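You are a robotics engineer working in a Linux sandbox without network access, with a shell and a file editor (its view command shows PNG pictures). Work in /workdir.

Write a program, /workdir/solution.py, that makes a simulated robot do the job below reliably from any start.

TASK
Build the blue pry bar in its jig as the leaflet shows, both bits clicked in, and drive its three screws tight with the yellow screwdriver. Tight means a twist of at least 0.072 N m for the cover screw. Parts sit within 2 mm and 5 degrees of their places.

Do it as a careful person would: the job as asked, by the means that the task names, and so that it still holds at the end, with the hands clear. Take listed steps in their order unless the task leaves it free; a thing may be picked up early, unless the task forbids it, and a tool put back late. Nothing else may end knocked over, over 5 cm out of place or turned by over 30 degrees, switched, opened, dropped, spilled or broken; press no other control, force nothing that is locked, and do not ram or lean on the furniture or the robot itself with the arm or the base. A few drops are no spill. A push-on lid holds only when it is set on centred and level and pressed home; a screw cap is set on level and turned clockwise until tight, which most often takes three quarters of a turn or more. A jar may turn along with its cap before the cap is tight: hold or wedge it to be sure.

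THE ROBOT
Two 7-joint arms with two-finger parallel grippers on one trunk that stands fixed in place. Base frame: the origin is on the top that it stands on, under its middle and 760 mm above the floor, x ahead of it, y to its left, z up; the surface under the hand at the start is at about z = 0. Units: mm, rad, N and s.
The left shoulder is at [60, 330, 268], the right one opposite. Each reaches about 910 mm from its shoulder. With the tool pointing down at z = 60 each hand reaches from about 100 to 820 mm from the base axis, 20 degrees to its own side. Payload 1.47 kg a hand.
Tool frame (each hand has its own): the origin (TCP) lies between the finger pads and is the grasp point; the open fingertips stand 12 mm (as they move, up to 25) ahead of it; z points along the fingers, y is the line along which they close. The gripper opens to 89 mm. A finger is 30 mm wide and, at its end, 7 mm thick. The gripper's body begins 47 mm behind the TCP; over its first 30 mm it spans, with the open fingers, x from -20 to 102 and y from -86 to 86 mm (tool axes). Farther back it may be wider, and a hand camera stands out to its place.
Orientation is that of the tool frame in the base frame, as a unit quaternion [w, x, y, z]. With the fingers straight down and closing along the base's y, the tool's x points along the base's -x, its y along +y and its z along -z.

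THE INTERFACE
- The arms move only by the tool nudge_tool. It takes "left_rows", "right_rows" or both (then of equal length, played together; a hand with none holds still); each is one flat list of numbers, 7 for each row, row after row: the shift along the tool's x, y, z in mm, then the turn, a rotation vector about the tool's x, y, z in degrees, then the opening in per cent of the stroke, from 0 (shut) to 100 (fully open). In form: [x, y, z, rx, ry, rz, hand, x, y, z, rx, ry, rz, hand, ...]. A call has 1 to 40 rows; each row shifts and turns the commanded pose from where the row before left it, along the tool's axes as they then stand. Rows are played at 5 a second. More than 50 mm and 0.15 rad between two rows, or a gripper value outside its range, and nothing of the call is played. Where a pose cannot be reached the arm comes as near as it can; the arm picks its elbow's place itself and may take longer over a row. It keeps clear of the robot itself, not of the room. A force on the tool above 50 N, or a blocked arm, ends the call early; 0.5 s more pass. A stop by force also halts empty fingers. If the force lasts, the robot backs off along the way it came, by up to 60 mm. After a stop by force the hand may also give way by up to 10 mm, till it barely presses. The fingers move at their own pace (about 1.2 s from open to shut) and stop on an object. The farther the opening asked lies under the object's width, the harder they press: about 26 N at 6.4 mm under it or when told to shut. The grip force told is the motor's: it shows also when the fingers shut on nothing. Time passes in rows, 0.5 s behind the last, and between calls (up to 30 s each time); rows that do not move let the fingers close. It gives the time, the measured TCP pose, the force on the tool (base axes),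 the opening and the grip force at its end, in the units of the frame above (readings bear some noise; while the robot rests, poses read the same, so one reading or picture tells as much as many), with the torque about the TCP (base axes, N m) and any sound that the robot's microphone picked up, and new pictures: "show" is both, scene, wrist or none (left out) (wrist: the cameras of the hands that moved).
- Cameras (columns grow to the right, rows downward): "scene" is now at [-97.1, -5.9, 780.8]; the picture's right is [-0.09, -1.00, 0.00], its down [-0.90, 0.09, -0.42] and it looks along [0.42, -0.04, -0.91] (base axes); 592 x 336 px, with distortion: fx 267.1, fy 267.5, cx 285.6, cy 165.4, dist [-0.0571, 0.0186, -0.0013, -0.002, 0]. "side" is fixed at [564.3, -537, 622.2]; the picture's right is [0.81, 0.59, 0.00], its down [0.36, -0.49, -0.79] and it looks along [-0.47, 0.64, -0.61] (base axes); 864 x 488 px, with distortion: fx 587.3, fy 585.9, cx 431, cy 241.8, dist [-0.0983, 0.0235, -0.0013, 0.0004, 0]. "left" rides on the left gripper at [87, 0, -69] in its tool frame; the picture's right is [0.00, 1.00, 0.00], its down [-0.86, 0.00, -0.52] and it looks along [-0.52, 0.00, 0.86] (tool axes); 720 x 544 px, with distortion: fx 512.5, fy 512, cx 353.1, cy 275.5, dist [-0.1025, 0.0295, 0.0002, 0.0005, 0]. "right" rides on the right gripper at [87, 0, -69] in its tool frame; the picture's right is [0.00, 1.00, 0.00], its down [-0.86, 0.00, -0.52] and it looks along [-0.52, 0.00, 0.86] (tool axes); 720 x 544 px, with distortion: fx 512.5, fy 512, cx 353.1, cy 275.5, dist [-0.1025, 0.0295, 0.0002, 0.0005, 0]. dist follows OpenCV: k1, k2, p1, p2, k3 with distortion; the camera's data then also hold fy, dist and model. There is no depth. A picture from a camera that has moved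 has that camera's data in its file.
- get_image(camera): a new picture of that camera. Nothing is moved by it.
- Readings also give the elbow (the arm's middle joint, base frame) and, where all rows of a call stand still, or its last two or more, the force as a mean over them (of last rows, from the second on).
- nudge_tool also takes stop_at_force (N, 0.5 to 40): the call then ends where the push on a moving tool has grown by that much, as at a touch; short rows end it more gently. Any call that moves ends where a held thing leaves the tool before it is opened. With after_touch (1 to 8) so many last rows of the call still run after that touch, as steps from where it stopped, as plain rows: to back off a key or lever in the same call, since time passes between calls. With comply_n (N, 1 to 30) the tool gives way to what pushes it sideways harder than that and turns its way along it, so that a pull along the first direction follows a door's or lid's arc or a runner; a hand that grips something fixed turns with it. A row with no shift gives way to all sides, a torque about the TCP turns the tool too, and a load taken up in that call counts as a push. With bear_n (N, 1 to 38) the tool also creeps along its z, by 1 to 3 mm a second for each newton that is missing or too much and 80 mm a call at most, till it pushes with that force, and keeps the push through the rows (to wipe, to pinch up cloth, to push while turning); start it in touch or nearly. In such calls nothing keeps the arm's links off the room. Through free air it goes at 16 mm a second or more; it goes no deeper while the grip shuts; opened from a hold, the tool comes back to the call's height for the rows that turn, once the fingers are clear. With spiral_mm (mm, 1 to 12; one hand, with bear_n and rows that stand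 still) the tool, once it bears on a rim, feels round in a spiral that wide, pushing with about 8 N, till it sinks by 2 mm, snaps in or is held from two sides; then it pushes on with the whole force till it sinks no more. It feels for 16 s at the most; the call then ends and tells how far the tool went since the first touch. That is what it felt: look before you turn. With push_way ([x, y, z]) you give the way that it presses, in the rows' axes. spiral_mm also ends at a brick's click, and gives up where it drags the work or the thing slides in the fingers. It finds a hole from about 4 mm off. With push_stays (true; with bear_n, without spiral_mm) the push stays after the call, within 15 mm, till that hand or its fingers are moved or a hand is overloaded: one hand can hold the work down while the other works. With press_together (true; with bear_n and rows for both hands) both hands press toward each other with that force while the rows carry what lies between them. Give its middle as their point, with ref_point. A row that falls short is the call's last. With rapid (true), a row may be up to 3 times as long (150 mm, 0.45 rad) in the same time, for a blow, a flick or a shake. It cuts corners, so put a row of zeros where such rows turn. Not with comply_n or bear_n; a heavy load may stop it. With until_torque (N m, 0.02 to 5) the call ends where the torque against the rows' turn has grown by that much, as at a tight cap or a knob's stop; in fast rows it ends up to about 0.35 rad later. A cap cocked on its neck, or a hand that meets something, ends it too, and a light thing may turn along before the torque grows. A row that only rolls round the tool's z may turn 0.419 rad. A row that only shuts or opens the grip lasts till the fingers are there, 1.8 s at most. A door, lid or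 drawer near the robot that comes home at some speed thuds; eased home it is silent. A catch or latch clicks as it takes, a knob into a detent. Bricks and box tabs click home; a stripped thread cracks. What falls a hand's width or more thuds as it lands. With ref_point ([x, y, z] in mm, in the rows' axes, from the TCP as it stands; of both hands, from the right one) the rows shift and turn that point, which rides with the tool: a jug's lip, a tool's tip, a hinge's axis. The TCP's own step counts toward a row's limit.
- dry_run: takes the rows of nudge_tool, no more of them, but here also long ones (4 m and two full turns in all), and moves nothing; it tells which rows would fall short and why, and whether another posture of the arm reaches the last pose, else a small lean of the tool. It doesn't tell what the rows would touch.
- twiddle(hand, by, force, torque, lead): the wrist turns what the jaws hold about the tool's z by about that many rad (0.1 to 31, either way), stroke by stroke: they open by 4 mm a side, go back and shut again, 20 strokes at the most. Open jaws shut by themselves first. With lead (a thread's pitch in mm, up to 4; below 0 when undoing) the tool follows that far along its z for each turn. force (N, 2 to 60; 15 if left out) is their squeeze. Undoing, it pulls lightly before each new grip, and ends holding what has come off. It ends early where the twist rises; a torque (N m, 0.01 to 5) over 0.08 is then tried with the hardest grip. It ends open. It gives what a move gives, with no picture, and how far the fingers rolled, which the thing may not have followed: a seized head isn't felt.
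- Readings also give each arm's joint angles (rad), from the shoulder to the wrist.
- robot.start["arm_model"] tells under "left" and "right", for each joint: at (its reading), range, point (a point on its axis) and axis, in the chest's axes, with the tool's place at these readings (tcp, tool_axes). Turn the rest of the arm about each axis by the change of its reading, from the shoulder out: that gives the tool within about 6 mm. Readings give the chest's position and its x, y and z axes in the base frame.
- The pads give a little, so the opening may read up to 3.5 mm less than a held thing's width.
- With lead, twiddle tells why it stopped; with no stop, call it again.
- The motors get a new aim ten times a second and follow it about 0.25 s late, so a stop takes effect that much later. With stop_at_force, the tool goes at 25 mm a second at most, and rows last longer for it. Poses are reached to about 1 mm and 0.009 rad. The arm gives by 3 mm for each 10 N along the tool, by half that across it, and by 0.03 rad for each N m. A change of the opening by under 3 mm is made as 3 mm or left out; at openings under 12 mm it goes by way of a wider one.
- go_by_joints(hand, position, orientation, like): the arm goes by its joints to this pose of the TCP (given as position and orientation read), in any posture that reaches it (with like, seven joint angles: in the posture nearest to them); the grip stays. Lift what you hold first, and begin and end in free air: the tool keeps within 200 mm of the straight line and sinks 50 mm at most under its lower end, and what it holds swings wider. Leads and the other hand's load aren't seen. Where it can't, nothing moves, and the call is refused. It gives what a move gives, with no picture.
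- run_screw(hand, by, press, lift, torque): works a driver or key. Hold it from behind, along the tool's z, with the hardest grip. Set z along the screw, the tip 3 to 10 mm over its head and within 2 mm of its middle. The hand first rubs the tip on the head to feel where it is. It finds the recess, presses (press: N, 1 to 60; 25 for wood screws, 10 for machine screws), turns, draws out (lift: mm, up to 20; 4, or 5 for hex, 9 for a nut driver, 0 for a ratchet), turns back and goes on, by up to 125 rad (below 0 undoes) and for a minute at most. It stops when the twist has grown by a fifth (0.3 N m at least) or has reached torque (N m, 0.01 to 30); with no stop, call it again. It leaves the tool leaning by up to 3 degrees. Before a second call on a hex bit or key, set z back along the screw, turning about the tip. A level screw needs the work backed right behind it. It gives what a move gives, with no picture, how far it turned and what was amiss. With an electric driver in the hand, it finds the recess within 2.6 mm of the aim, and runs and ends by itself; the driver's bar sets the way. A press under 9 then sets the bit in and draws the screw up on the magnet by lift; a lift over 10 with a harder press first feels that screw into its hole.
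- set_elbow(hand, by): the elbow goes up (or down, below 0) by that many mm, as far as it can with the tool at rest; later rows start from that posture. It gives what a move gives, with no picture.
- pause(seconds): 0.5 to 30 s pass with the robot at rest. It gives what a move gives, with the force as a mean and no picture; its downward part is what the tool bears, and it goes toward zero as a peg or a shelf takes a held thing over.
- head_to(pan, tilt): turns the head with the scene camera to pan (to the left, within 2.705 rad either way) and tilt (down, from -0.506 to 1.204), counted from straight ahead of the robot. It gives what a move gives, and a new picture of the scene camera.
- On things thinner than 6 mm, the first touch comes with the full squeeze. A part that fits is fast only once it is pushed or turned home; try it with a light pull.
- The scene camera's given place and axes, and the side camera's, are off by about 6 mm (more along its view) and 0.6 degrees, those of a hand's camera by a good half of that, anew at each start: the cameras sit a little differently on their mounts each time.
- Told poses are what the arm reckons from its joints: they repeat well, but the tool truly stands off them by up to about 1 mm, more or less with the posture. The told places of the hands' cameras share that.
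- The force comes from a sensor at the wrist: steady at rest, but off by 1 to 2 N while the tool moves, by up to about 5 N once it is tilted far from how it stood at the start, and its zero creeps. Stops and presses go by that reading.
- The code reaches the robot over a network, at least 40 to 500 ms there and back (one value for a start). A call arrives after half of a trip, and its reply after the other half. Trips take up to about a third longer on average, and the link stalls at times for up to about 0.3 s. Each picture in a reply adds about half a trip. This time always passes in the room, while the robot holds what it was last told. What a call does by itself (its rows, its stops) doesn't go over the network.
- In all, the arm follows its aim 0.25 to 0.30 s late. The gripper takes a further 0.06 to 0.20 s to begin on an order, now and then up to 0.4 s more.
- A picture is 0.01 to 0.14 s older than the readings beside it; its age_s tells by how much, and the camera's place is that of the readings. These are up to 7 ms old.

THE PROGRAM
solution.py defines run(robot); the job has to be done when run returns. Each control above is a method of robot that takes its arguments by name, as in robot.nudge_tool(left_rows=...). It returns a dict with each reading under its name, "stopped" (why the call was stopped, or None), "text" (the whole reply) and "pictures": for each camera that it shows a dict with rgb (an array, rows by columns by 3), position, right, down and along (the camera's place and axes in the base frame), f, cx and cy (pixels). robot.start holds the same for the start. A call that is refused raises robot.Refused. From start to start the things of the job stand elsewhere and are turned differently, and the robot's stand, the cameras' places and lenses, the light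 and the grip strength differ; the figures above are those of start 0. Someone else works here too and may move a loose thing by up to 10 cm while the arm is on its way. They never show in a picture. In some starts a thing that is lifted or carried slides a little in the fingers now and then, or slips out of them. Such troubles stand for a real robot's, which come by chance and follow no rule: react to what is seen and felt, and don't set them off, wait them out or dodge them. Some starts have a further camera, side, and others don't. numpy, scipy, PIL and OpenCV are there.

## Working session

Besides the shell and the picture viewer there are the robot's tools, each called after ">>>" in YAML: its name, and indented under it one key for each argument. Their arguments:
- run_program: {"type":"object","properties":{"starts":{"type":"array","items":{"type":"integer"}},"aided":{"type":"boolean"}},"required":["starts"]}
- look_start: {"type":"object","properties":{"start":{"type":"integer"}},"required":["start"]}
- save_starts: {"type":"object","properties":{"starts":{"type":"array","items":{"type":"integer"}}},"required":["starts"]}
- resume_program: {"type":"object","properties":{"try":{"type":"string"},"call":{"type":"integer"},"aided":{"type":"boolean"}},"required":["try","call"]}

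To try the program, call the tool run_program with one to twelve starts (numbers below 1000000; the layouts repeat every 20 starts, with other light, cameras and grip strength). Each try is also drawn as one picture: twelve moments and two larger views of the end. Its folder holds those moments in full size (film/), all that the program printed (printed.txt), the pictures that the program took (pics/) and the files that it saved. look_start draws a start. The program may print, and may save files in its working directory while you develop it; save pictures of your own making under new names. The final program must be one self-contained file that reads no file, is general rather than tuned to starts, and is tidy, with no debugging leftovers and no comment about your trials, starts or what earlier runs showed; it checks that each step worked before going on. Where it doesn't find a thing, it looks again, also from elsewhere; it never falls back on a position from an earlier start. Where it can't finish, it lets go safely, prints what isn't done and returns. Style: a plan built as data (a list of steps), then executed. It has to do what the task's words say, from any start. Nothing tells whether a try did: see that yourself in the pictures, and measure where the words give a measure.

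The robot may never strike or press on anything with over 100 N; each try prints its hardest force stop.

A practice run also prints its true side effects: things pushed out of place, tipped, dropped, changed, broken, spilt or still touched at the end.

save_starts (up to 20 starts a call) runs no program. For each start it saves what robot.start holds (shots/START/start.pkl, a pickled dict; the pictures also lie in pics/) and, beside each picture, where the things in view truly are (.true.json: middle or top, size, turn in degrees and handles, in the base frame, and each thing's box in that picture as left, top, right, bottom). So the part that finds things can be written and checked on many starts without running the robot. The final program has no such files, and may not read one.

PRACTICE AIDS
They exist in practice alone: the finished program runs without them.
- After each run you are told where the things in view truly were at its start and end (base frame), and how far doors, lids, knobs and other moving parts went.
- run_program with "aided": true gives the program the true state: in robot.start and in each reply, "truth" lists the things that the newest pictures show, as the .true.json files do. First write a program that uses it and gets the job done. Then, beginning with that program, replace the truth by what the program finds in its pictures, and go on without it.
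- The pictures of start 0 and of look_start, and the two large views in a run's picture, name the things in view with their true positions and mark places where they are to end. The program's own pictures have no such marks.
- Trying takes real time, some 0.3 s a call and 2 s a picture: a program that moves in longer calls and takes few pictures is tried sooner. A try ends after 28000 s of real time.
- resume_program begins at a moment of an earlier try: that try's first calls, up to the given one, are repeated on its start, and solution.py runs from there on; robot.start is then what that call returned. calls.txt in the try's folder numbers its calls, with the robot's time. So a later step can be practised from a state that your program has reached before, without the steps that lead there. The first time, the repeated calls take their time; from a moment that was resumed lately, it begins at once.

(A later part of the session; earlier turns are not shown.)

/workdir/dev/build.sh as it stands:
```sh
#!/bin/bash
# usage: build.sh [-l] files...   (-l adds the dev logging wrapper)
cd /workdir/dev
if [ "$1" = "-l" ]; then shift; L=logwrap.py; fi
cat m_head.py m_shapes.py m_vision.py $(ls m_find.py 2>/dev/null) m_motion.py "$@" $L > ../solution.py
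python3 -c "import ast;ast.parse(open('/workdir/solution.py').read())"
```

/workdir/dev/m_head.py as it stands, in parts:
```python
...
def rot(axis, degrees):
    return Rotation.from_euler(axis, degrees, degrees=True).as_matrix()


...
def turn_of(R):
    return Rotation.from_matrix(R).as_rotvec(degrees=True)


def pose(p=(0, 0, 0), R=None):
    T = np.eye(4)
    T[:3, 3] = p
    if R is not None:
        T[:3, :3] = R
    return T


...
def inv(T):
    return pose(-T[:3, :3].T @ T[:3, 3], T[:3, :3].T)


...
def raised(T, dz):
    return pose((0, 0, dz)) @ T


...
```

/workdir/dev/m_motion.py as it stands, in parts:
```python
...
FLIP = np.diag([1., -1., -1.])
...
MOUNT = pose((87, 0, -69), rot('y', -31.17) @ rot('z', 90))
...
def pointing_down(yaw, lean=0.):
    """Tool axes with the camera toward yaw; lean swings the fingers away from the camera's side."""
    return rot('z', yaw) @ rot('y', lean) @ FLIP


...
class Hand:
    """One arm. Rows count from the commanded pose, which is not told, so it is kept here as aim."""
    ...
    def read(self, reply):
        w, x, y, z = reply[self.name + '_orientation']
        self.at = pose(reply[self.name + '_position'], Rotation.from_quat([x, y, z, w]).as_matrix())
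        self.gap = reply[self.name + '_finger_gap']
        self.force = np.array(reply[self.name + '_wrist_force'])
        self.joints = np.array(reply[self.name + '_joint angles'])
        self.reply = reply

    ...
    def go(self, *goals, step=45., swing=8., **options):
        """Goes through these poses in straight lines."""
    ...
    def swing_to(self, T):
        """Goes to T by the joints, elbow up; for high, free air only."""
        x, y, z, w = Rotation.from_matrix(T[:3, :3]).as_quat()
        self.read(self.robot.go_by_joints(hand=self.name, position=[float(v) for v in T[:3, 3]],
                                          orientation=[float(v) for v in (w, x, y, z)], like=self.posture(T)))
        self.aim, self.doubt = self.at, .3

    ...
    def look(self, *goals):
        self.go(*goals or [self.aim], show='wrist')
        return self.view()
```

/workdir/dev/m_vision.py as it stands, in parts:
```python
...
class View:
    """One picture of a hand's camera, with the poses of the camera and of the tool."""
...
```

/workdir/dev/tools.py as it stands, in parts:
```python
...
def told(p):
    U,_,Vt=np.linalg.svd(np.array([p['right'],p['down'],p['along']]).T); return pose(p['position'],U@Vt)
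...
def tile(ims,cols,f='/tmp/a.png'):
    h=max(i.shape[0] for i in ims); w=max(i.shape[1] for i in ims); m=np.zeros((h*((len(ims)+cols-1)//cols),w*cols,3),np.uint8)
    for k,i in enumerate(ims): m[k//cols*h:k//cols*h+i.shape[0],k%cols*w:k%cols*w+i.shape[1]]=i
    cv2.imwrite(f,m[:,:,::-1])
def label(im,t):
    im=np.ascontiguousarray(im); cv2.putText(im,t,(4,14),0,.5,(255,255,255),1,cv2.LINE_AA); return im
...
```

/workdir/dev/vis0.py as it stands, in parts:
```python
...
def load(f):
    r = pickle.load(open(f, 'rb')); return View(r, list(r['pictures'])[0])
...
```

```bash
cd /workdir; ls runs/006_start0 runs/006_start0/*/ | head -60; cat > /tmp/v.py <<'E'
exec(open('/workdir/dev/tools.py').read())
ims=[]
for f in sorted(glob.glob('/workdir/runs/006_start0/v*.pkl')):
    r=pickle.load(open(f,'rb'))
    for c,p in r['pictures'].items():
        ims.append(label(cv2.resize(cv2.imdecode(p['rgb'],1),None,fx=.66,fy=.66,interpolation=cv2.INTER_AREA),f[-8:]+c))
tile(ims,4)
print(r.keys(), p.keys())
E
python3 /tmp/v.py; cat runs/006_start0/truth.json | head -c 3000
```

```text
runs/006_start0:
calls.txt
film
film.png
pics
printed.txt
replies.txt
solution.py
truth.json
v005.pkl
v006.pkl
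v007.pkl
v008.pkl
v009.pkl
v012.pkl
v013.pkl
v014.pkl
v015.pkl
v016.pkl

runs/006_start0/film/:
00_0s.png
01_7s.png
02_7s.png
03_12s.png
04_20s.png
05_30s.png
06_30s.png
07_35s.png
08_41s.png
09_48s.png
10_48s.png
11_49s.png

runs/006_start0/pics/:
000_left.json
000_left.png
000_right.json
000_right.png
000_scene.json
000_scene.png
000_side.json
000_side.png
006_right.json
006_right.png
007_right.json
007_right.png
009_right.json
009_right.png
010_right.json
010_right.png
012_right.json
012_right.png
016_left.json
016_left.png
018_left.json
018_left.png
019_left.json
019_left.png
021_left.json
dict_keys(['stopped', 'text', 'time_s', 'left_position', 'left_orientation', 'left_wrist_force', 'left_wrist_torque', 'left_finger_gap', 'left_grip_force', 'left_joint angles', 'left_elbow', 'right_position', 'right_orientation', 'right_wrist_force', 'right_wrist_torque', 'right_finger_gap', 'right_grip_force', 'right_joint angles', 'right_elbow', "left joints allow a turn about the tool's z of", 'chest position', 'chest axes', 'head pan, tilt', 'truth', 'pictures', 'mounts']) dict_keys(['position', 'right', 'down', 'along', 'f', 'cx', 'cy', 'fy', 'dist', 'model', 'age_s', 'rgb'])
[{"name": "pry bar jig", "centre": [195.0, -109.0, 15.0], "size": [220.0, 66.0, 29.0], "yaw": -118.0, "tilt": 0, "foot_top_z": [0.0, 29.0]}, {"name": "pry bar back plate", "centre": [249.0, 180.0, 24.0], "size": [159.0, 22.0, 15.0], "yaw": 92.0, "tilt": 0, "foot_top_z": [16.0, 31.0]}, {"name": "pry bar core", "centre": [290.0, 176.0, 19.0], "size": [186.0, 22.0, 6.0], "yaw": -88.0, "tilt": 0, "foot_top_z": [16.0, 22.0]}, {"name": "pry bar cover plate", "centre": [332.0, 183.0, 17.0], "size": [159.0, 22.0, 3.0], "yaw": -88.0, "tilt": 0, "foot_top_z": [16.0, 19.0]}, {"name": "pocket clip", "centre": [204.0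, 247.0, 19.0], "size": [53.0, 12.0, 6.0], "yaw": -88.0, "tilt": 0, "foot_top_z": [16.0, 22.0]}, {"name": "red banded bit", "centre": [206.0, 193.0, 19.0], "size": [25.0, 7.0, 6.0], "yaw": -88.0, "tilt": 0, "foot_top_z": [16.0, 22.0]}, {"name": "green banded bit", "centre": [207.0, 162.0, 19.0], "size": [25.0, 7.0, 6.0], "yaw": -88.0, "tilt": 0, "foot_top_z": [16.0, 22.0]}, {"name": "cover screw", "centre": [201.0, 29.0, 8.0], "size": [9.0, 9.0, 16.0], "yaw": -154.0, "tilt": 0, "foot_top_z": [0.0, 16.0]}, {"name": "cover screw", "centre": [209.0, 101.0, 18.0], "size": [9.0, 9.0, 16.0], "yaw": -88.0, "tilt": 0, "foot_top_z": [10.0, 26.0]}, {"name": "cover screw", "centre": [210.0, 73.0, 18.0], "size": [9.0, 9.0, 16.0], "yaw": -88.0, "tilt": 0, "foot_top_z": [10.0, 26.0]}, {"name": "pry bar leaflet", "centre": [475.0, 0.0, 133.0], "size": [420.0, 193.0, 265.0], "yaw": -90.0, "tilt": 0, "foot_top_z": [0.0, 265.0]}, {"name": "steel parts dish", "centre": [360.0, 405.0, 21.0], "size": [150.0, 146.0, 42.0], "yaw": -90.0, "tilt": 0, "foot_top_z": [0.0, 42.0]}, {"name": "cross screwdriver", "centre": [321.0, -167.0, 15.0], "size": [204.0, 34.0, 31.0], "yaw": -97.0, "tilt": 0, "foot_top_z": [0.0, 31.0], "handles": [[328.0, -111.0, 15.0]]}, {"name": "kitchen scale tare button", "centre": [392.0, 570.0, 19.0], "handles": [[392.0, 570.0, 21.0]], "moves": "slides", "axis": [0.0, 0.0, -1.0], "now": -0.0, "shut_open": [0.0, 2.0]}, {"name": "tip-end screw", "centre": [491.0, 588.0, 25.0], "size": [7.0, 7.0, 9.0], "yaw": -88.0, "tilt": 0, "foot_top_z": [21.0, 30.0]}, {"name": "vernier calliper", "centre": [219.0, 452.0, 3.0], "size": [164.0, 47.0, 3.0], "yaw": -90.0, "tilt": 1, "foot_top_z": [0.0, 7.0]}]
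```

View /tmp/a.png

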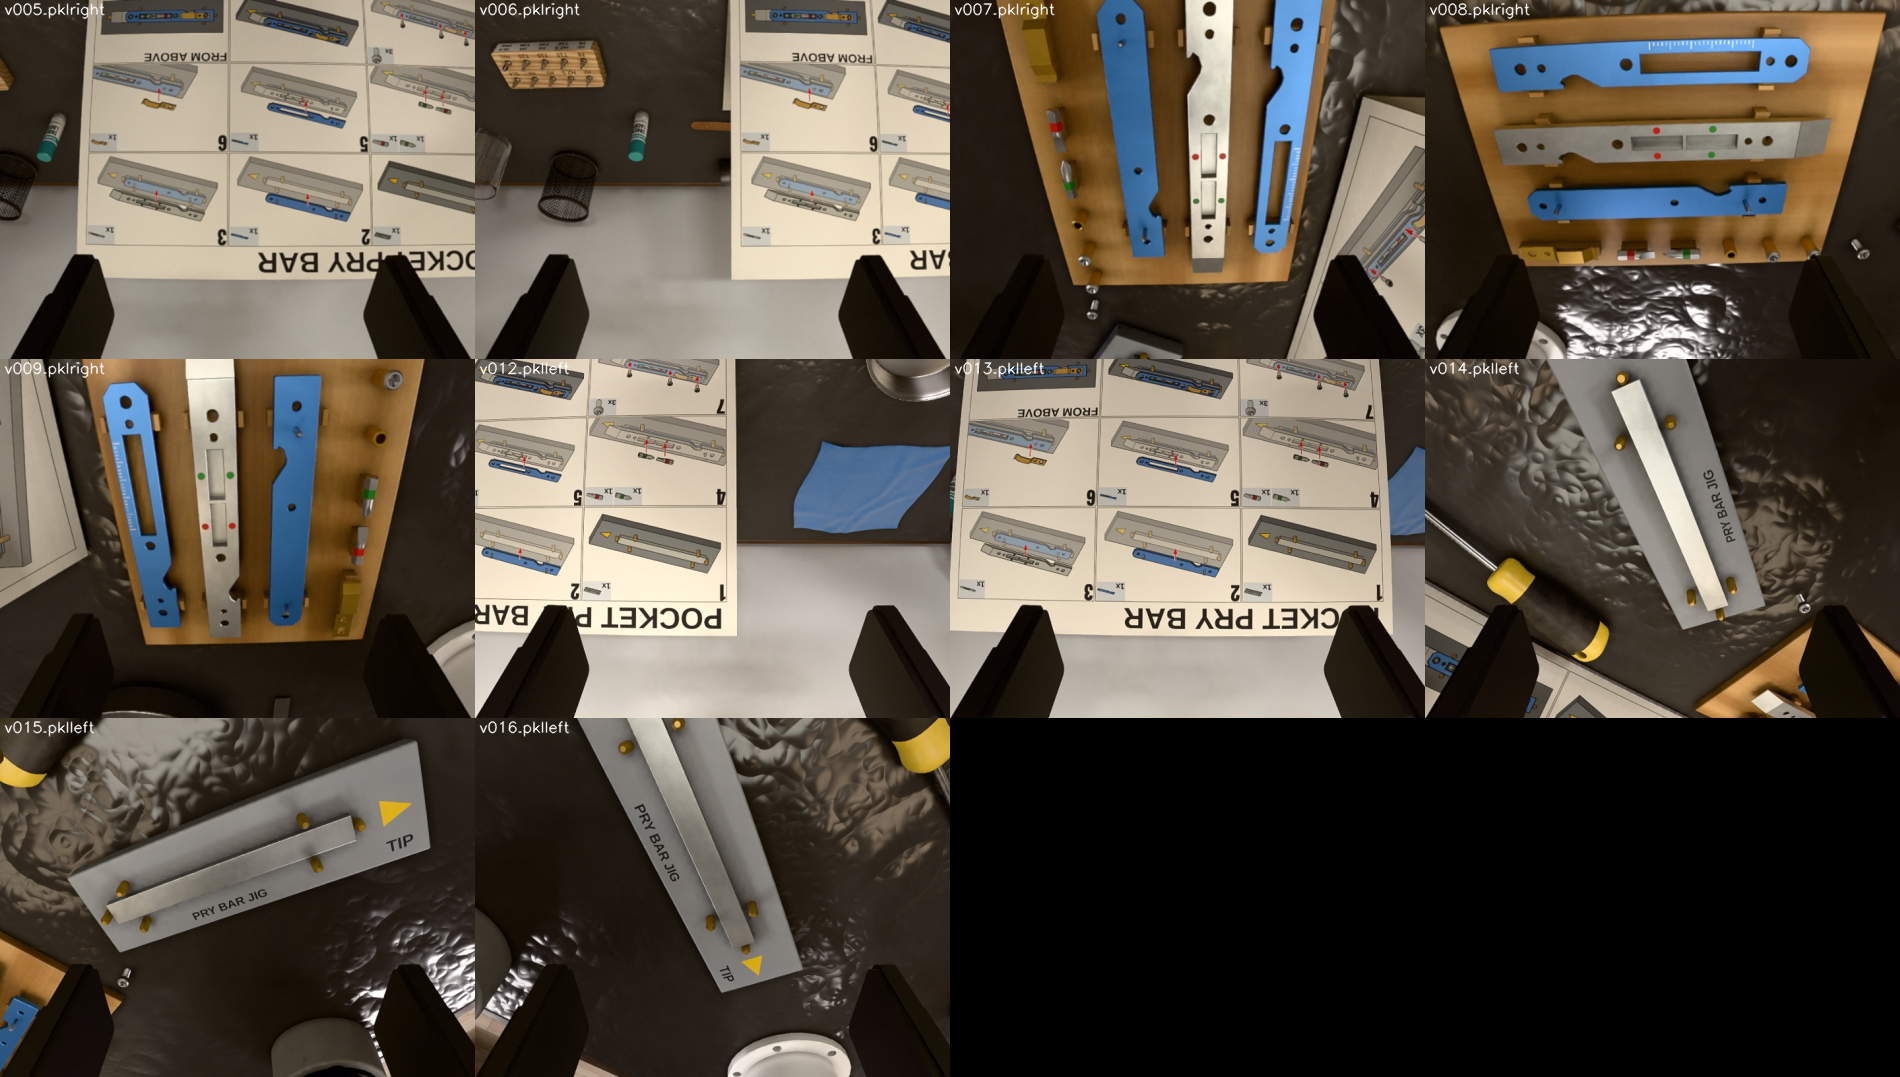

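View /workdir/start0/pics/000_side.png

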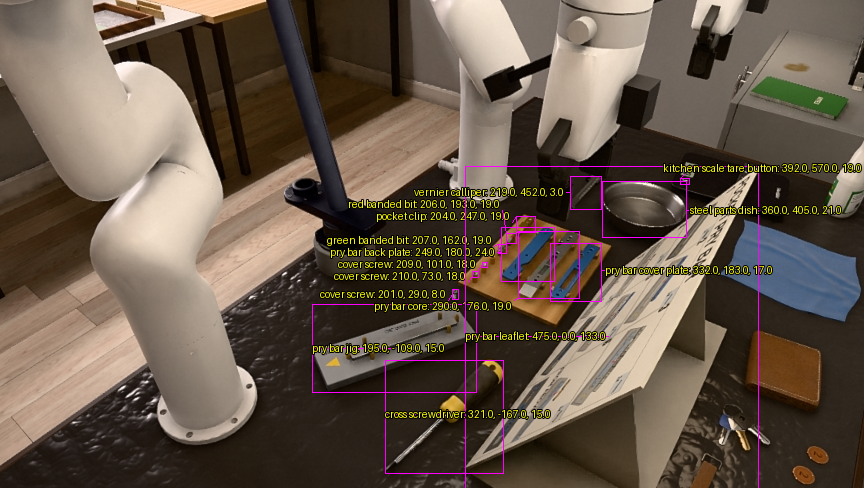

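```bash
cd /workdir/dev; python3 - <<'E'
s=open('m_motion.py').read()
s=s.replace('''lean swings the fingers away from the camera's side."""
    return rot('z', yaw) @ rot('y', lean) @ FLIP''','''lean swings the fingers toward that side."""
    return rot('z', yaw) @ rot('y', -lean) @ FLIP''')
open('m_motion.py','w').write(s)
E
cat > x_collect.py <<'E'


def run(robot):
    L, R = Hand(robot, 'left'), Hand(robot, 'right')
    T = {t['name']: t for t in robot.start['truth']}
    import json; json.dump(robot.start['truth'], open('truth.json', 'w'))
    def park(h): return pose(h.shoulder * [1, 1, 0] + [78, 290 * h.side, 330], pointing_down(75 * h.side))
    def over(y): return pose((290, y, 320), pointing_down(180, 25))
    for h in (L, R):
        h.go(raised(h.aim, max(0, 340 - h.aim[2, 3])))
    L.swing_to(park(L))
    R.swing_to(over(-60))
    R.look(over(-60)); R.look(over(-230))
    c = np.array(T['pry bar core']['centre'])
    for yaw in (90, 0, -90):
        R.look(pose((c[0] - 10, c[1], 125), pointing_down(yaw)))
    d = T.get('cross screwdriver')
    if d:
        p = d['handles'][0]
        try: R.look(pose((p[0] - 30, p[1] - 30, 160), pointing_down(-90, 10)))
        except Trouble as e: print(e)
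    R.go(pose((300, -100, 250), pointing_down(0)), park(R))
    L.swing_to(over(190))
    L.look(over(190)); L.look(over(20))
    c = np.array(T['pry bar jig']['centre'])
    for yaw in (-140, -50, 40):
        try: L.look(pose((max(c[0], 200), max(c[1], -240), 140), pointing_down(yaw)))
        except Trouble as e: print(e, L.reply['text'][-300:])
E
./build.sh -l x_collect.py
```

```text
(no output)
```

>>> run_program:
  starts: [0,1,2,3,4,5,6,7,8,9]
  aided: true

```text
start 0: the program ran to its end; ended at 52 s after 17 calls; force stops 0; side effects: none; picture: runs/007_start0/film.png
truly, at the start (base frame, mm): pry bar jig middle [195.0, -109.0, 15.0], turned -118.0 degrees; pry bar back plate middle [249.0, 180.0, 24.0], turned 92.0 degrees; pry bar core middle [290.0, 176.0, 19.0], turned -88.0 degrees; pry bar cover plate middle [332.0, 183.0, 17.0], turned -88.0 degrees; pocket clip middle [204.0, 247.0, 19.0], turned -88.0 degrees; red banded bit middle [206.0, 193.0, 19.0], turned -88.0 degrees; green banded bit middle [207.0, 162.0, 19.0], turned -88.0 degrees; cover screw middle [201.0, 29.0, 8.0], turned -154.0 degrees; cover screw middle [209.0, 101.0, 18.0], turned -88.0 degrees; cover screw middle [210.0, 73.0, 18.0], turned -88.0 degrees; pry bar leaflet middle [475.0, 0.0, 133.0], turned -90.0 degrees; steel parts dish middle [360.0, 405.0, 21.0], turned -90.0 degrees; cross screwdriver middle [321.0, -167.0, 15.0], turned -97.0 degrees; kitchen scale tare button middle [392.0, 570.0, 19.0], slid to -0.0 (shut 0.0, open 2.0); tip-end screw middle [491.0, 588.0, 25.0], turned -88.0 degrees; vernier calliper middle [219.0, 452.0, 3.0], turned -90.0 degrees
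truly, at the end (base frame, mm): pry bar jig middle [195.0, -109.0, 15.0], turned -118.0 degrees; pry bar back plate middle [249.0, 180.0, 24.0], turned 92.0 degrees; pry bar core middle [290.0, 176.0, 19.0], turned -88.0 degrees; pry bar cover plate middle [332.0, 183.0, 17.0], turned -88.0 degrees; pocket clip middle [204.0, 247.0, 19.0], turned -88.0 degrees; red banded bit middle [206.0, 193.0, 19.0], turned -88.0 degrees; green banded bit middle [207.0, 162.0, 19.0], turned -88.0 degrees; cover screw middle [201.0, 29.0, 8.0], turned -154.0 degrees; cover screw middle [209.0, 101.0, 18.0], turned -88.0 degrees; cover screw middle [210.0, 73.0, 18.0], turned -88.0 degrees; cross screwdriver middle [321.0, -167.0, 15.0], turned -97.0 degrees; pry bar leaflet middle [475.0, 0.0, 133.0], turned -90.0 degrees; cross screwdriver middle [304.0, -385.0, 11.0], turned 3.0 degrees; parts board middle [269.0, 175.0, 11.0], turned -88.0 degrees; left slotted screw middle [281.0, -612.0, 17.0], turned -84.0 degrees; right cross screw middle [279.0, -588.0, 18.0], turned -84.0 degrees
truly, parts that move: kitchen scale tare button slides from 0 (shut) to 2 (open) mm: -0 at the start, -0 to -0 on the way, -0 at the end; calliper slide slides from 0 (shut) to 100 (open) mm: -0 at the start, -0 to -0 on the way, -0 at the end

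start 1: the program ran to its end; ended at 50 s after 17 calls; force stops 0; side effects: none; picture: runs/007_start1/film.png
truly, at the start (base frame, mm): pry bar jig middle [235.0, -200.0, 15.0], turned -90.0 degrees; pry bar back plate middle [333.0, 129.0, 27.0], turned 99.0 degrees; pry bar core middle [287.0, 69.0, 19.0], turned -90.0 degrees; pry bar cover plate middle [329.0, 75.0, 17.0], turned -90.0 degrees; pocket clip middle [203.0, 144.0, 19.0], turned -90.0 degrees; red banded bit middle [203.0, 90.0, 19.0], turned -90.0 degrees; green banded bit middle [203.0, 59.0, 19.0], turned -90.0 degrees; cover screw middle [203.0, 26.0, 18.0], turned -90.0 degrees; cover screw middle [203.0, -2.0, 18.0], turned -90.0 degrees; cover screw middle [202.0, -30.0, 18.0], turned -90.0 degrees; pry bar leaflet middle [475.0, -100.0, 133.0], turned -90.0 degrees; cross screwdriver middle [337.0, -257.0, 15.0], turned -86.0 degrees; threadlocker cap middle [585.0, -430.0, 67.0], turned -80.0 degrees; threadlocker stick middle [585.0, -430.0, 34.0], turned -80.0 degrees; size eight star bit middle [472.0, -482.0, 23.0], turned 0.0 degrees; wristwatch middle [610.0, -240.0, 5.0], turned -93.0 degrees
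truly, at the end (base frame, mm): pry bar jig middle [235.0, -200.0, 15.0], turned -90.0 degrees; pry bar back plate middle [333.0, 129.0, 27.0], turned 99.0 degrees; pry bar core middle [287.0, 69.0, 19.0], turned -90.0 degrees; pry bar cover plate middle [329.0, 75.0, 17.0], turned -90.0 degrees; pocket clip middle [203.0, 144.0, 19.0], turned -90.0 degrees; red banded bit middle [203.0, 90.0, 19.0], turned -90.0 degrees; green banded bit middle [203.0, 59.0, 19.0], turned -90.0 degrees; cover screw middle [203.0, 26.0, 18.0], turned -90.0 degrees; cover screw middle [203.0, -2.0, 18.0], turned -90.0 degrees; cover screw middle [202.0, -30.0, 18.0], turned -90.0 degrees; cross screwdriver middle [337.0, -257.0, 15.0], turned -86.0 degrees; pry bar leaflet middle [475.0, -100.0, 133.0], turned -90.0 degrees; parts board middle [266.0, 69.0, 11.0], turned -90.0 degrees; cross screwdriver middle [304.0, -485.0, 11.0], turned 3.0 degrees; left cross screw middle [276.0, -664.0, 18.0], turned -84.0 degrees; magnetic bit handle middle [294.0, -585.0, 11.0], turned 1.0 degrees
truly, parts that move: calliper slide slides from 0 (shut) to 100 (open) mm: -0 at the start, -0 to -0 on the way, -0 at the end

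start 2: the program ran to its end; ended at 49 s after 17 calls; force stops 0; side effects: none; picture: runs/007_start2/film.png
truly, at the start (base frame, mm): pry bar jig middle [198.0, -257.0, 15.0], turned -90.0 degrees; pry bar back plate middle [247.0, 93.0, 24.0], turned -92.0 degrees; pry bar core middle [289.0, 86.0, 19.0], turned -92.0 degrees; pry bar cover plate middle [331.0, 90.0, 17.0], turned -92.0 degrees; pocket clip middle [207.0, 163.0, 19.0], turned -92.0 degrees; red banded bit middle [205.0, 109.0, 19.0], turned -92.0 degrees; green banded bit middle [204.0, 78.0, 19.0], turned -92.0 degrees; cover screw middle [218.0, -71.0, 8.0], turned -38.0 degrees; cover screw middle [202.0, 17.0, 18.0], turned -92.0 degrees; cover screw middle [202.0, -11.0, 18.0], turned -92.0 degrees; pry bar leaflet middle [475.0, -100.0, 133.0], turned -90.0 degrees; cross screwdriver middle [302.0, -266.0, 15.0], turned -102.0 degrees; threadlocker cap middle [585.0, -430.0, 67.0], turned -80.0 degrees; wristwatch middle [610.0, -240.0, 5.0], turned -93.0 degrees; threadlocker stick middle [585.0, -430.0, 34.0], turned -80.0 degrees; size eight star bit middle [472.0, -482.0, 23.0], turned 0.0 degrees
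truly, at the end (base frame, mm): pry bar jig middle [198.0, -257.0, 15.0], turned -90.0 degrees; pry bar back plate middle [247.0, 93.0, 24.0], turned -92.0 degrees; pry bar core middle [289.0, 86.0, 19.0], turned -92.0 degrees; pry bar cover plate middle [331.0, 90.0, 17.0], turned -92.0 degrees; pocket clip middle [207.0, 163.0, 19.0], turned -92.0 degrees; red banded bit middle [205.0, 109.0, 19.0], turned -92.0 degrees; green banded bit middle [204.0, 78.0, 19.0], turned -92.0 degrees; cover screw middle [218.0, -71.0, 8.0], turned -38.0 degrees; cover screw middle [202.0, 17.0, 18.0], turned -92.0 degrees; cover screw middle [202.0, -11.0, 18.0], turned -92.0 degrees; cross screwdriver middle [302.0, -266.0, 15.0], turned -102.0 degrees; cross screwdriver middle [304.0, -485.0, 11.0], turned 3.0 degrees; pry bar leaflet middle [475.0, -100.0, 133.0], turned -90.0 degrees; flat screwdriver middle [309.0, -535.0, 11.0], turned -2.0 degrees; left cross screw middle [276.0, -664.0, 18.0], turned -84.0 degrees; magnetic bit handle middle [294.0, -585.0, 11.0], turned 1.0 degrees
truly, parts that move: kitchen scale tare button slides from 0 (shut) to 2 (open) mm: -0 at the start, -0 to -0 on the way, -0 at the end; calliper slide slides from 0 (shut) to 100 (open) mm: -0 at the start, -0 to -0 on the way, -0 at the end

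start 3: the program ran to its end; ended at 49 s after 17 calls; force stops 0; side effects: none; picture: runs/007_start3/film.png
truly, at the start (base frame, mm): pry bar jig middle [195.0, -146.0, 15.0], turned -87.0 degrees; pry bar back plate middle [242.0, 185.0, 24.0], turned -94.0 degrees; pry bar core middle [284.0, 177.0, 19.0], turned -94.0 degrees; pry bar cover plate middle [326.0, 180.0, 17.0], turned -94.0 degrees; pocket clip middle [205.0, 257.0, 19.0], turned -94.0 degrees; red banded bit middle [201.0, 203.0, 19.0], turned -94.0 degrees; green banded bit middle [199.0, 172.0, 19.0], turned -94.0 degrees; cover screw middle [194.0, 33.0, 8.0], turned -161.0 degrees; cover screw middle [195.0, 111.0, 18.0], turned -94.0 degrees; cover screw middle [193.0, 83.0, 18.0], turned -94.0 degrees; pry bar leaflet middle [475.0, 0.0, 133.0], turned -90.0 degrees; steel parts dish middle [360.0, 405.0, 21.0], turned -90.0 degrees; tip-end screw middle [437.0, 591.0, 25.0], turned -103.0 degrees; cross screwdriver middle [328.0, -163.0, 15.0], turned -83.0 degrees; bunch of keys middle [630.0, 40.0, 3.0], turned -60.0 degrees; cross bit middle [443.0, 615.0, 24.0], turned -103.0 degrees
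truly, at the end (base frame, mm): pry bar jig middle [195.0, -146.0, 15.0], turned -87.0 degrees; pry bar back plate middle [242.0, 185.0, 24.0], turned -94.0 degrees; pry bar core middle [284.0, 177.0, 19.0], turned -94.0 degrees; pry bar cover plate middle [326.0, 180.0, 17.0], turned -94.0 degrees; pocket clip middle [205.0, 257.0, 19.0], turned -94.0 degrees; red banded bit middle [201.0, 203.0, 19.0], turned -94.0 degrees; green banded bit middle [199.0, 172.0, 19.0], turned -94.0 degrees; cover screw middle [194.0, 33.0, 8.0], turned -161.0 degrees; cover screw middle [195.0, 111.0, 18.0], turned -94.0 degrees; cover screw middle [193.0, 83.0, 18.0], turned -94.0 degrees; cross screwdriver middle [328.0, -163.0, 15.0], turned -83.0 degrees; cross screwdriver middle [304.0, -385.0, 11.0], turned 3.0 degrees; pry bar leaflet middle [475.0, 0.0, 133.0], turned -90.0 degrees; flat screwdriver middle [309.0, -435.0, 11.0], turned -2.0 degrees; left slotted screw middle [281.0, -612.0, 17.0], turned -84.0 degrees; right cross screw middle [279.0, -588.0, 18.0], turned -84.0 degrees
truly, parts that move: kitchen scale tare button slides from 0 (shut) to 2 (open) mm: -0 at the start, -0 to -0 on the way, -0 at the end

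start 4: the program ran to its end; ended at 50 s after 17 calls; force stops 0; side effects: none; picture: runs/007_start4/film.png
truly, at the start (base frame, mm): pry bar jig middle [185.0, -250.0, 15.0], turned -90.0 degrees; pry bar back plate middle [181.0, 39.0, 24.0], turned -88.0 degrees; pry bar core middle [224.0, 35.0, 19.0], turned -88.0 degrees; pry bar cover plate middle [265.0, 42.0, 17.0], turned -88.0 degrees; pocket clip middle [137.0, 106.0, 19.0], turned -88.0 degrees; red banded bit middle [139.0, 52.0, 19.0], turned -88.0 degrees; green banded bit middle [140.0, 21.0, 19.0], turned -88.0 degrees; cover screw middle [147.0, -109.0, 8.0], turned 80.0 degrees; cover screw middle [177.0, -118.0, 8.0], turned 8.0 degrees; cover screw middle [144.0, -68.0, 18.0], turned -88.0 degrees; pry bar leaflet middle [412.0, -169.0, 133.0], turned -91.0 degrees; wallet middle [610.0, 20.0, 9.0], turned -83.0 degrees; threadlocker cap middle [535.0, -480.0, 67.0], turned -80.0 degrees; cross screwdriver middle [280.0, -310.0, 15.0], turned -90.0 degrees; size eight star bit middle [422.0, -532.0, 23.0], turned 0.0 degrees; threadlocker stick middle [535.0, -480.0, 34.0], turned -80.0 degrees
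truly, at the end (base frame, mm): pry bar jig middle [185.0, -250.0, 15.0], turned -90.0 degrees; pry bar back plate middle [181.0, 39.0, 24.0], turned -88.0 degrees; pry bar core middle [224.0, 35.0, 19.0], turned -88.0 degrees; pry bar cover plate middle [265.0, 42.0, 17.0], turned -88.0 degrees; pocket clip middle [137.0, 106.0, 19.0], turned -88.0 degrees; red banded bit middle [139.0, 52.0, 19.0], turned -88.0 degrees; green banded bit middle [140.0, 21.0, 19.0], turned -88.0 degrees; cover screw middle [147.0, -109.0, 8.0], turned 80.0 degrees; cover screw middle [177.0, -118.0, 8.0], turned 8.0 degrees; cover screw middle [144.0, -68.0, 18.0], turned -88.0 degrees; cross screwdriver middle [280.0, -310.0, 15.0], turned -90.0 degrees; pry bar leaflet middle [412.0, -169.0, 133.0], turned -91.0 degrees; parts board middle [203.0, 34.0, 11.0], turned -88.0 degrees; cross screwdriver middle [254.0, -535.0, 11.0], turned 3.0 degrees; magnetic bit handle middle [244.0, -635.0, 11.0], turned 1.0 degrees; flat screwdriver middle [259.0, -585.0, 11.0], turned -2.0 degrees
truly, parts that move: calliper slide slides from 0 (shut) to 100 (open) mm: -0 at the start, -0 to -0 on the way, -0 at the end

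start 5: the program ran to its end; ended at 45 s after 17 calls; force stops 0; side effects: none; picture: runs/007_start5/film.png
truly, at the start (base frame, mm): pry bar jig middle [210.0, -197.0, 15.0], turned -84.0 degrees; pry bar back plate middle [254.0, 70.0, 24.0], turned -90.0 degrees; pry bar core middle [296.0, 65.0, 19.0], turned -90.0 degrees; pry bar cover plate middle [338.0, 71.0, 17.0], turned -90.0 degrees; pocket clip middle [212.0, 139.0, 19.0], turned -90.0 degrees; red banded bit middle [212.0, 85.0, 19.0], turned -90.0 degrees; green banded bit middle [212.0, 54.0, 19.0], turned -90.0 degrees; cover screw middle [212.0, 21.0, 18.0], turned -90.0 degrees; cover screw middle [212.0, -7.0, 18.0], turned -90.0 degrees; cover screw middle [212.0, -35.0, 18.0], turned -90.0 degrees; steel parts dish middle [360.0, 305.0, 21.0], turned -90.0 degrees; parts board middle [275.0, 65.0, 11.0], turned -90.0 degrees; pry bar leaflet middle [475.0, -100.0, 133.0], turned -90.0 degrees; wallet middle [660.0, 70.0, 9.0], turned -83.0 degrees; cross screwdriver middle [336.0, -262.0, 15.0], turned -90.0 degrees; polishing cloth middle [630.0, 331.0, 1.0], its own corners [[524.0, 431.0, 1.0], [527.0, 237.0, 1.0], [724.0, 237.0, 2.0], [722.0, 432.0, 2.0]], 100% lying open
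truly, at the end (base frame, mm): pry bar jig middle [210.0, -197.0, 15.0], turned -84.0 degrees; pry bar back plate middle [254.0, 70.0, 24.0], turned -90.0 degrees; pry bar core middle [296.0, 65.0, 19.0], turned -90.0 degrees; pry bar cover plate middle [338.0, 71.0, 17.0], turned -90.0 degrees; pocket clip middle [212.0, 139.0, 19.0], turned -90.0 degrees; red banded bit middle [212.0, 85.0, 19.0], turned -90.0 degrees; green banded bit middle [212.0, 54.0, 19.0], turned -90.0 degrees; cover screw middle [212.0, 21.0, 18.0], turned -90.0 degrees; cover screw middle [212.0, -7.0, 18.0], turned -90.0 degrees; cover screw middle [212.0, -35.0, 18.0], turned -90.0 degrees; cross screwdriver middle [336.0, -262.0, 15.0], turned -90.0 degrees; pry bar leaflet middle [475.0, -100.0, 133.0], turned -90.0 degrees; parts board middle [275.0, 65.0, 11.0], turned -90.0 degrees; cross screwdriver middle [304.0, -485.0, 11.0], turned 3.0 degrees; left cross screw middle [276.0, -664.0, 18.0], turned -84.0 degrees; magnetic bit handle middle [294.0, -585.0, 11.0], turned 1.0 degrees
truly, parts that move: calliper slide slides from 0 (shut) to 100 (open) mm: -0 at the start, -0 to -0 on the way, -0 at the end

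start 6: the program ran to its end; ended at 56 s after 17 calls; force stops 0; side effects: none; picture: runs/007_start6/film.png
truly, at the start (base frame, mm): pry bar jig middle [235.0, -250.0, 15.0], turned -90.0 degrees; pry bar back plate middle [254.0, 24.0, 24.0], turned -89.0 degrees; pry bar core middle [296.0, 20.0, 19.0], turned -89.0 degrees; pry bar cover plate middle [338.0, 27.0, 17.0], turned -89.0 degrees; pocket clip middle [210.0, 92.0, 19.0], turned -89.0 degrees; red banded bit middle [212.0, 38.0, 19.0], turned -89.0 degrees; green banded bit middle [212.0, 7.0, 19.0], turned -89.0 degrees; cover screw middle [213.0, -26.0, 18.0], turned -89.0 degrees; cover screw middle [214.0, -54.0, 18.0], turned -89.0 degrees; cover screw middle [215.0, -82.0, 18.0], turned -89.0 degrees; pry bar leaflet middle [475.0, -150.0, 133.0], turned -90.0 degrees; parts board middle [275.0, 19.0, 11.0], turned -89.0 degrees; wallet middle [660.0, 20.0, 9.0], turned -83.0 degrees; cross screwdriver middle [309.0, -318.0, 15.0], turned -88.0 degrees; steel parts dish middle [360.0, 255.0, 21.0], turned -90.0 degrees; bunch of keys middle [630.0, -110.0, 3.0], turned -60.0 degrees
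truly, at the end (base frame, mm): pry bar jig middle [235.0, -250.0, 15.0], turned -90.0 degrees; pry bar back plate middle [254.0, 24.0, 24.0], turned -89.0 degrees; pry bar core middle [296.0, 20.0, 19.0], turned -89.0 degrees; pry bar cover plate middle [338.0, 27.0, 17.0], turned -89.0 degrees; pocket clip middle [210.0, 92.0, 19.0], turned -89.0 degrees; red banded bit middle [212.0, 38.0, 19.0], turned -89.0 degrees; green banded bit middle [212.0, 7.0, 19.0], turned -89.0 degrees; cover screw middle [213.0, -26.0, 18.0], turned -89.0 degrees; cover screw middle [214.0, -54.0, 18.0], turned -89.0 degrees; cover screw middle [215.0, -82.0, 18.0], turned -89.0 degrees; cross screwdriver middle [309.0, -318.0, 15.0], turned -88.0 degrees; pry bar leaflet middle [475.0, -150.0, 133.0], turned -90.0 degrees; parts board middle [275.0, 19.0, 11.0], turned -89.0 degrees; cross screwdriver middle [304.0, -535.0, 11.0], turned 3.0 degrees; flat screwdriver middle [309.0, -585.0, 11.0], turned -2.0 degrees; magnetic bit handle middle [294.0, -635.0, 11.0], turned 1.0 degrees
truly, parts that move: kitchen scale tare button slides from 0 (shut) to 2 (open) mm: -0 at the start, -0 to -0 on the way, -0 at the end; calliper slide slides from 0 (shut) to 100 (open) mm: -0 at the start, -0 to -0 on the way, -0 at the end

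start 7: the program ran to its end; ended at 47 s after 17 calls; force stops 0; side effects: none; picture: runs/007_start7/film.png
truly, at the start (base frame, mm): pry bar jig middle [206.0, -150.0, 15.0], turned -100.0 degrees; pry bar back plate middle [242.0, 164.0, 24.0], turned -92.0 degrees; pry bar core middle [283.0, 157.0, 19.0], turned -92.0 degrees; pry bar cover plate middle [325.0, 162.0, 17.0], turned -92.0 degrees; pocket clip middle [202.0, 234.0, 19.0], turned -92.0 degrees; red banded bit middle [200.0, 180.0, 19.0], turned -92.0 degrees; green banded bit middle [199.0, 149.0, 19.0], turned -92.0 degrees; cover screw middle [198.0, 116.0, 18.0], turned -92.0 degrees; cover screw middle [197.0, 88.0, 18.0], turned -92.0 degrees; cover screw middle [196.0, 60.0, 18.0], turned -92.0 degrees; pry bar leaflet middle [475.0, 0.0, 133.0], turned -90.0 degrees; steel parts dish middle [360.0, 405.0, 21.0], turned -90.0 degrees; cross screwdriver middle [319.0, -170.0, 15.0], turned -103.0 degrees; tip-end screw middle [466.0, 619.0, 25.0], turned -89.0 degrees; wristwatch middle [610.0, -140.0, 5.0], turned -93.0 degrees; polishing cloth middle [630.0, 431.0, 1.0], its own corners [[524.0, 531.0, 1.0], [527.0, 337.0, 1.0], [724.0, 337.0, 2.0], [722.0, 532.0, 2.0]], 100% lying open
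truly, at the end (base frame, mm): pry bar jig middle [206.0, -150.0, 15.0], turned -100.0 degrees; pry bar back plate middle [242.0, 164.0, 24.0], turned -92.0 degrees; pry bar core middle [283.0, 157.0, 19.0], turned -92.0 degrees; pry bar cover plate middle [325.0, 162.0, 17.0], turned -92.0 degrees; pocket clip middle [202.0, 234.0, 19.0], turned -92.0 degrees; red banded bit middle [200.0, 180.0, 19.0], turned -92.0 degrees; green banded bit middle [199.0, 149.0, 19.0], turned -92.0 degrees; cover screw middle [198.0, 116.0, 18.0], turned -92.0 degrees; cover screw middle [197.0, 88.0, 18.0], turned -92.0 degrees; cover screw middle [196.0, 60.0, 18.0], turned -92.0 degrees; cross screwdriver middle [319.0, -170.0, 15.0], turned -103.0 degrees; cross screwdriver middle [304.0, -385.0, 11.0], turned 3.0 degrees; pry bar leaflet middle [475.0, 0.0, 133.0], turned -90.0 degrees; flat screwdriver middle [309.0, -435.0, 11.0], turned -2.0 degrees; parts board middle [262.0, 158.0, 11.0], turned -92.0 degrees; left slotted screw middle [281.0, -612.0, 17.0], turned -84.0 degrees

start 8: the program ran to its end; ended at 49 s after 17 calls; force stops 0; side effects: none; picture: runs/007_start8/film.png
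truly, at the start (base frame, mm): pry bar jig middle [218.0, -177.0, 15.0], turned -65.0 degrees; pry bar back plate middle [254.0, 70.0, 24.0], turned -90.0 degrees; pry bar core middle [296.0, 65.0, 19.0], turned -90.0 degrees; pry bar cover plate middle [338.0, 71.0, 17.0], turned -90.0 degrees; pocket clip middle [212.0, 139.0, 19.0], turned -90.0 degrees; red banded bit middle [212.0, 85.0, 19.0], turned -90.0 degrees; green banded bit middle [212.0, 54.0, 19.0], turned -90.0 degrees; cover screw middle [212.0, 21.0, 18.0], turned -90.0 degrees; cover screw middle [212.0, -7.0, 18.0], turned -90.0 degrees; cover screw middle [212.0, -35.0, 18.0], turned -90.0 degrees; pry bar leaflet middle [475.0, -100.0, 133.0], turned -90.0 degrees; cross screwdriver middle [331.0, -259.0, 15.0], turned -88.0 degrees; threadlocker cap middle [585.0, -430.0, 67.0], turned -80.0 degrees; parts board middle [275.0, 65.0, 11.0], turned -90.0 degrees; steel parts dish middle [360.0, 305.0, 21.0], turned -90.0 degrees; threadlocker stick middle [585.0, -430.0, 34.0], turned -80.0 degrees
truly, at the end (base frame, mm): pry bar jig middle [218.0, -177.0, 15.0], turned -65.0 degrees; pry bar back plate middle [254.0, 70.0, 24.0], turned -90.0 degrees; pry bar core middle [296.0, 65.0, 19.0], turned -90.0 degrees; pry bar cover plate middle [338.0, 71.0, 17.0], turned -90.0 degrees; pocket clip middle [212.0, 139.0, 19.0], turned -90.0 degrees; red banded bit middle [212.0, 85.0, 19.0], turned -90.0 degrees; green banded bit middle [212.0, 54.0, 19.0], turned -90.0 degrees; cover screw middle [212.0, 21.0, 18.0], turned -90.0 degrees; cover screw middle [212.0, -7.0, 18.0], turned -90.0 degrees; cover screw middle [212.0, -35.0, 18.0], turned -90.0 degrees; cross screwdriver middle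 [331.0, -259.0, 15.0], turned -88.0 degrees; pry bar leaflet middle [475.0, -100.0, 133.0], turned -90.0 degrees; parts board middle [275.0, 65.0, 11.0], turned -90.0 degrees; cross screwdriver middle [304.0, -485.0, 11.0], turned 3.0 degrees; left cross screw middle [276.0, -664.0, 18.0], turned -84.0 degrees; magnetic bit handle middle [294.0, -585.0, 11.0], turned 1.0 degrees
truly, parts that move: kitchen scale tare button slides from 0 (shut) to 2 (open) mm: -0 at the start, -0 to -0 on the way, -0 at the end; calliper slide slides from 0 (shut) to 100 (open) mm: -0 at the start, -0 to -0 on the way, -0 at the end

start 9: the program ran to its end; ended at 48 s after 17 calls; force stops 0; side effects: none; picture: runs/007_start9/film.png
truly, at the start (base frame, mm): pry bar jig middle [235.0, -200.0, 15.0], turned -90.0 degrees; pry bar back plate middle [244.0, 87.0, 24.0], turned -91.0 degrees; pry bar core middle [286.0, 81.0, 19.0], turned -91.0 degrees; pry bar cover plate middle [328.0, 85.0, 17.0], turned -91.0 degrees; pocket clip middle [203.0, 157.0, 19.0], turned -91.0 degrees; red banded bit middle [202.0, 103.0, 19.0], turned -91.0 degrees; green banded bit middle [201.0, 72.0, 19.0], turned -91.0 degrees; cover screw middle [209.0, -70.0, 8.0], turned -4.0 degrees; cover screw middle [200.0, 11.0, 18.0], turned -91.0 degrees; cover screw middle [199.0, -17.0, 18.0], turned -91.0 degrees; pry bar leaflet middle [473.0, -118.0, 133.0], turned -90.0 degrees; steel parts dish middle [360.0, 305.0, 21.0], turned -90.0 degrees; cross screwdriver middle [323.0, -266.0, 15.0], turned -97.0 degrees; parts board middle [265.0, 81.0, 11.0], turned -91.0 degrees; wristwatch middle [610.0, -240.0, 5.0], turned -93.0 degrees; polishing cloth middle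 [630.0, 331.0, 1.0], its own corners [[524.0, 431.0, 1.0], [527.0, 237.0, 1.0], [724.0, 237.0, 2.0], [722.0, 432.0, 2.0]], 100% lying open
truly, at the end (base frame, mm): pry bar jig middle [235.0, -200.0, 15.0], turned -90.0 degrees; pry bar back plate middle [244.0, 87.0, 24.0], turned -91.0 degrees; pry bar core middle [286.0, 81.0, 19.0], turned -91.0 degrees; pry bar cover plate middle [328.0, 85.0, 17.0], turned -91.0 degrees; pocket clip middle [203.0, 157.0, 19.0], turned -91.0 degrees; red banded bit middle [202.0, 103.0, 19.0], turned -91.0 degrees; green banded bit middle [201.0, 72.0, 19.0], turned -91.0 degrees; cover screw middle [209.0, -70.0, 8.0], turned -4.0 degrees; cover screw middle [200.0, 11.0, 18.0], turned -91.0 degrees; cover screw middle [199.0, -17.0, 18.0], turned -91.0 degrees; cross screwdriver middle [323.0, -266.0, 15.0], turned -97.0 degrees; pry bar leaflet middle [473.0, -118.0, 133.0], turned -90.0 degrees; parts board middle [265.0, 81.0, 11.0], turned -91.0 degrees; cross screwdriver middle [304.0, -485.0, 11.0], turned 3.0 degrees; left cross screw middle [276.0, -664.0, 18.0], turned -84.0 degrees; magnetic bit handle middle [294.0, -585.0, 11.0], turned 1.0 degrees
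truly, parts that move: kitchen scale tare button slides from 0 (shut) to 2 (open) mm: -0 at the start, -0 to -0 on the way, -0 at the end; calliper slide slides from 0 (shut) to 100 (open) mm: -0 at the start, -0 to -0 on the way, -0 at the end
```

```bash
cd /workdir; cat >> dev/tools.py <<'E'
def runviews(d):
    out=[]
    for f in sorted(glob.glob(d+'/v*.pkl')):
        r=pickle.load(open(f,'rb'))
        for c,p in r['pictures'].items():
            if c not in('left','right'): continue
            p=dict(p,rgb=cv2.imdecode(p['rgb'],1))
            w,x,y,z=r[c+'_orientation']; T=pose(r[c+'_position'],Rotation.from_quat([x,y,z,w]).as_matrix())
            v=View(p,T,r['mounts'][c],r[c+'_finger_gap']); v.hand=c; v.n=int(f[-7:-4]); v.told=told(p); v.reply=r; out.append(v)
    return out
def small(im,s): return cv2.resize(im,None,fx=s,fy=s,interpolation=cv2.INTER_AREA)
E
cat > /tmp/v.py <<'E'
exec(open('/workdir/dev/tools.py').read())
ims=[]
for s in (0,4,7):
    V=runviews('/workdir/runs/007_start%d'%s)
    for k in (0,1,6,7): ims.append(label(small(V[k].rgb,.66),'%d %s'%(s,V[k].hand)))
tile(ims,4)
for s in range(10):
    V=runviews('/workdir/runs/007_start%d'%s)
    for h in ('right','left'):
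        D=np.array([(inv(v.tool)@v.told)[:3,3] for v in V if v.hand==h]); A=np.array([turn_of(MOUNT[:3,:3].T@(inv(v.tool)@v.told)[:3,:3]) for v in V if v.hand==h])
        print(s,h,D.mean(0).round(2),D.std(0).round(2),A.mean(0).round(2),A.std(0).round(2), V[0].gap)
E
python3 /tmp/v.py
```

```text
0 right [ 86.7    0.13 -68.87] [0.41 0.4  0.13] [ 0.03 -0.06  0.08] [0.05 0.05 0.03] 88.9
0 left [ 86.98   0.4  -69.57] [1.17 0.9  0.38] [ 0.04 -0.05  0.08] [0.09 0.06 0.09] 88.9
1 right [ 8.674e+01 -3.000e-02 -6.905e+01] [0.41 0.38 0.08] [ 0.04 -0.   -0.06] [0.02 0.06 0.04] 88.9
1 left [ 86.96   0.38 -69.37] [0.87 0.61 0.19] [ 0.03 -0.03 -0.02] [0.03 0.05 0.02] 88.9
2 right [ 86.61  -0.18 -69.2 ] [0.29 0.23 0.19] [ 0.02  0.02 -0.03] [0.05 0.04 0.06] 88.8
2 left [ 86.85  -0.26 -69.6 ] [0.62 0.86 0.12] [ 0.03  0.01 -0.01] [0.07 0.05 0.03] 88.8
3 right [ 8.655e+01 -2.000e-02 -6.908e+01] [0.35 0.37 0.2 ] [ 0.03 -0.04  0.03] [0.06 0.05 0.06] 88.8
3 left [ 86.69  -0.47 -69.76] [0.8  1.26 0.23] [0.03 0.   0.04] [0.05 0.03 0.04] 88.8
4 right [ 8.658e+01 -3.000e-02 -6.906e+01] [0.26 0.32 0.24] [ 0.01 -0.02  0.1 ] [0.05 0.04 0.03] 88.9
4 left [ 86.67  -0.26 -69.71] [0.52 0.67 0.37] [ 0.03 -0.01  0.09] [0.05 0.08 0.04] 88.9
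5 right [ 8.673e+01 -6.000e-02 -6.896e+01] [0.4  0.28 0.22] [ 0.02 -0.05  0.07] [0.05 0.03 0.05] 88.9
5 left [ 8.714e+01  5.000e-02 -6.950e+01] [0.89 0.57 0.3 ] [ 0.08 -0.02  0.07] [0.04 0.03 0.04] 88.9
6 right [ 8.656e+01  6.000e-02 -6.897e+01] [0.33 0.26 0.13] [ 0.05 -0.03  0.  ] [0.03 0.05 0.04] 88.9
6 left [ 8.643e+01 -2.000e-02 -6.981e+01] [0.8  0.71 0.24] [ 0.05 -0.01 -0.01] [0.04 0.04 0.03] 88.9
7 right [ 8.679e+01  3.000e-02 -6.887e+01] [0.29 0.36 0.11] [ 0.02  0.05 -0.07] [0.04 0.04 0.04] 88.9
7 left [ 86.8    0.43 -69.63] [0.67 0.85 0.25] [ 0.03  0.02 -0.15] [0.04 0.04 0.05] 88.9
8 right [ 86.63   0.14 -68.98] [0.35 0.4  0.16] [-0.   -0.03  0.06] [0.08 0.09 0.07] 88.8
8 left [ 86.54   0.18 -69.77] [0.61 0.69 0.14] [ 0.01 -0.01  0.06] [0.05 0.09 0.02] 88.8
9 right [ 8.645e+01  3.000e-02 -6.912e+01] [0.27 0.32 0.25] [ 0.03 -0.02  0.01] [0.11 0.07 0.04] 88.8
9 left [ 86.65  -0.24 -69.65] [0.55 0.91 0.24] [ 0.05 -0.02  0.05] [0.06 0.1  0.03] 88.8
```

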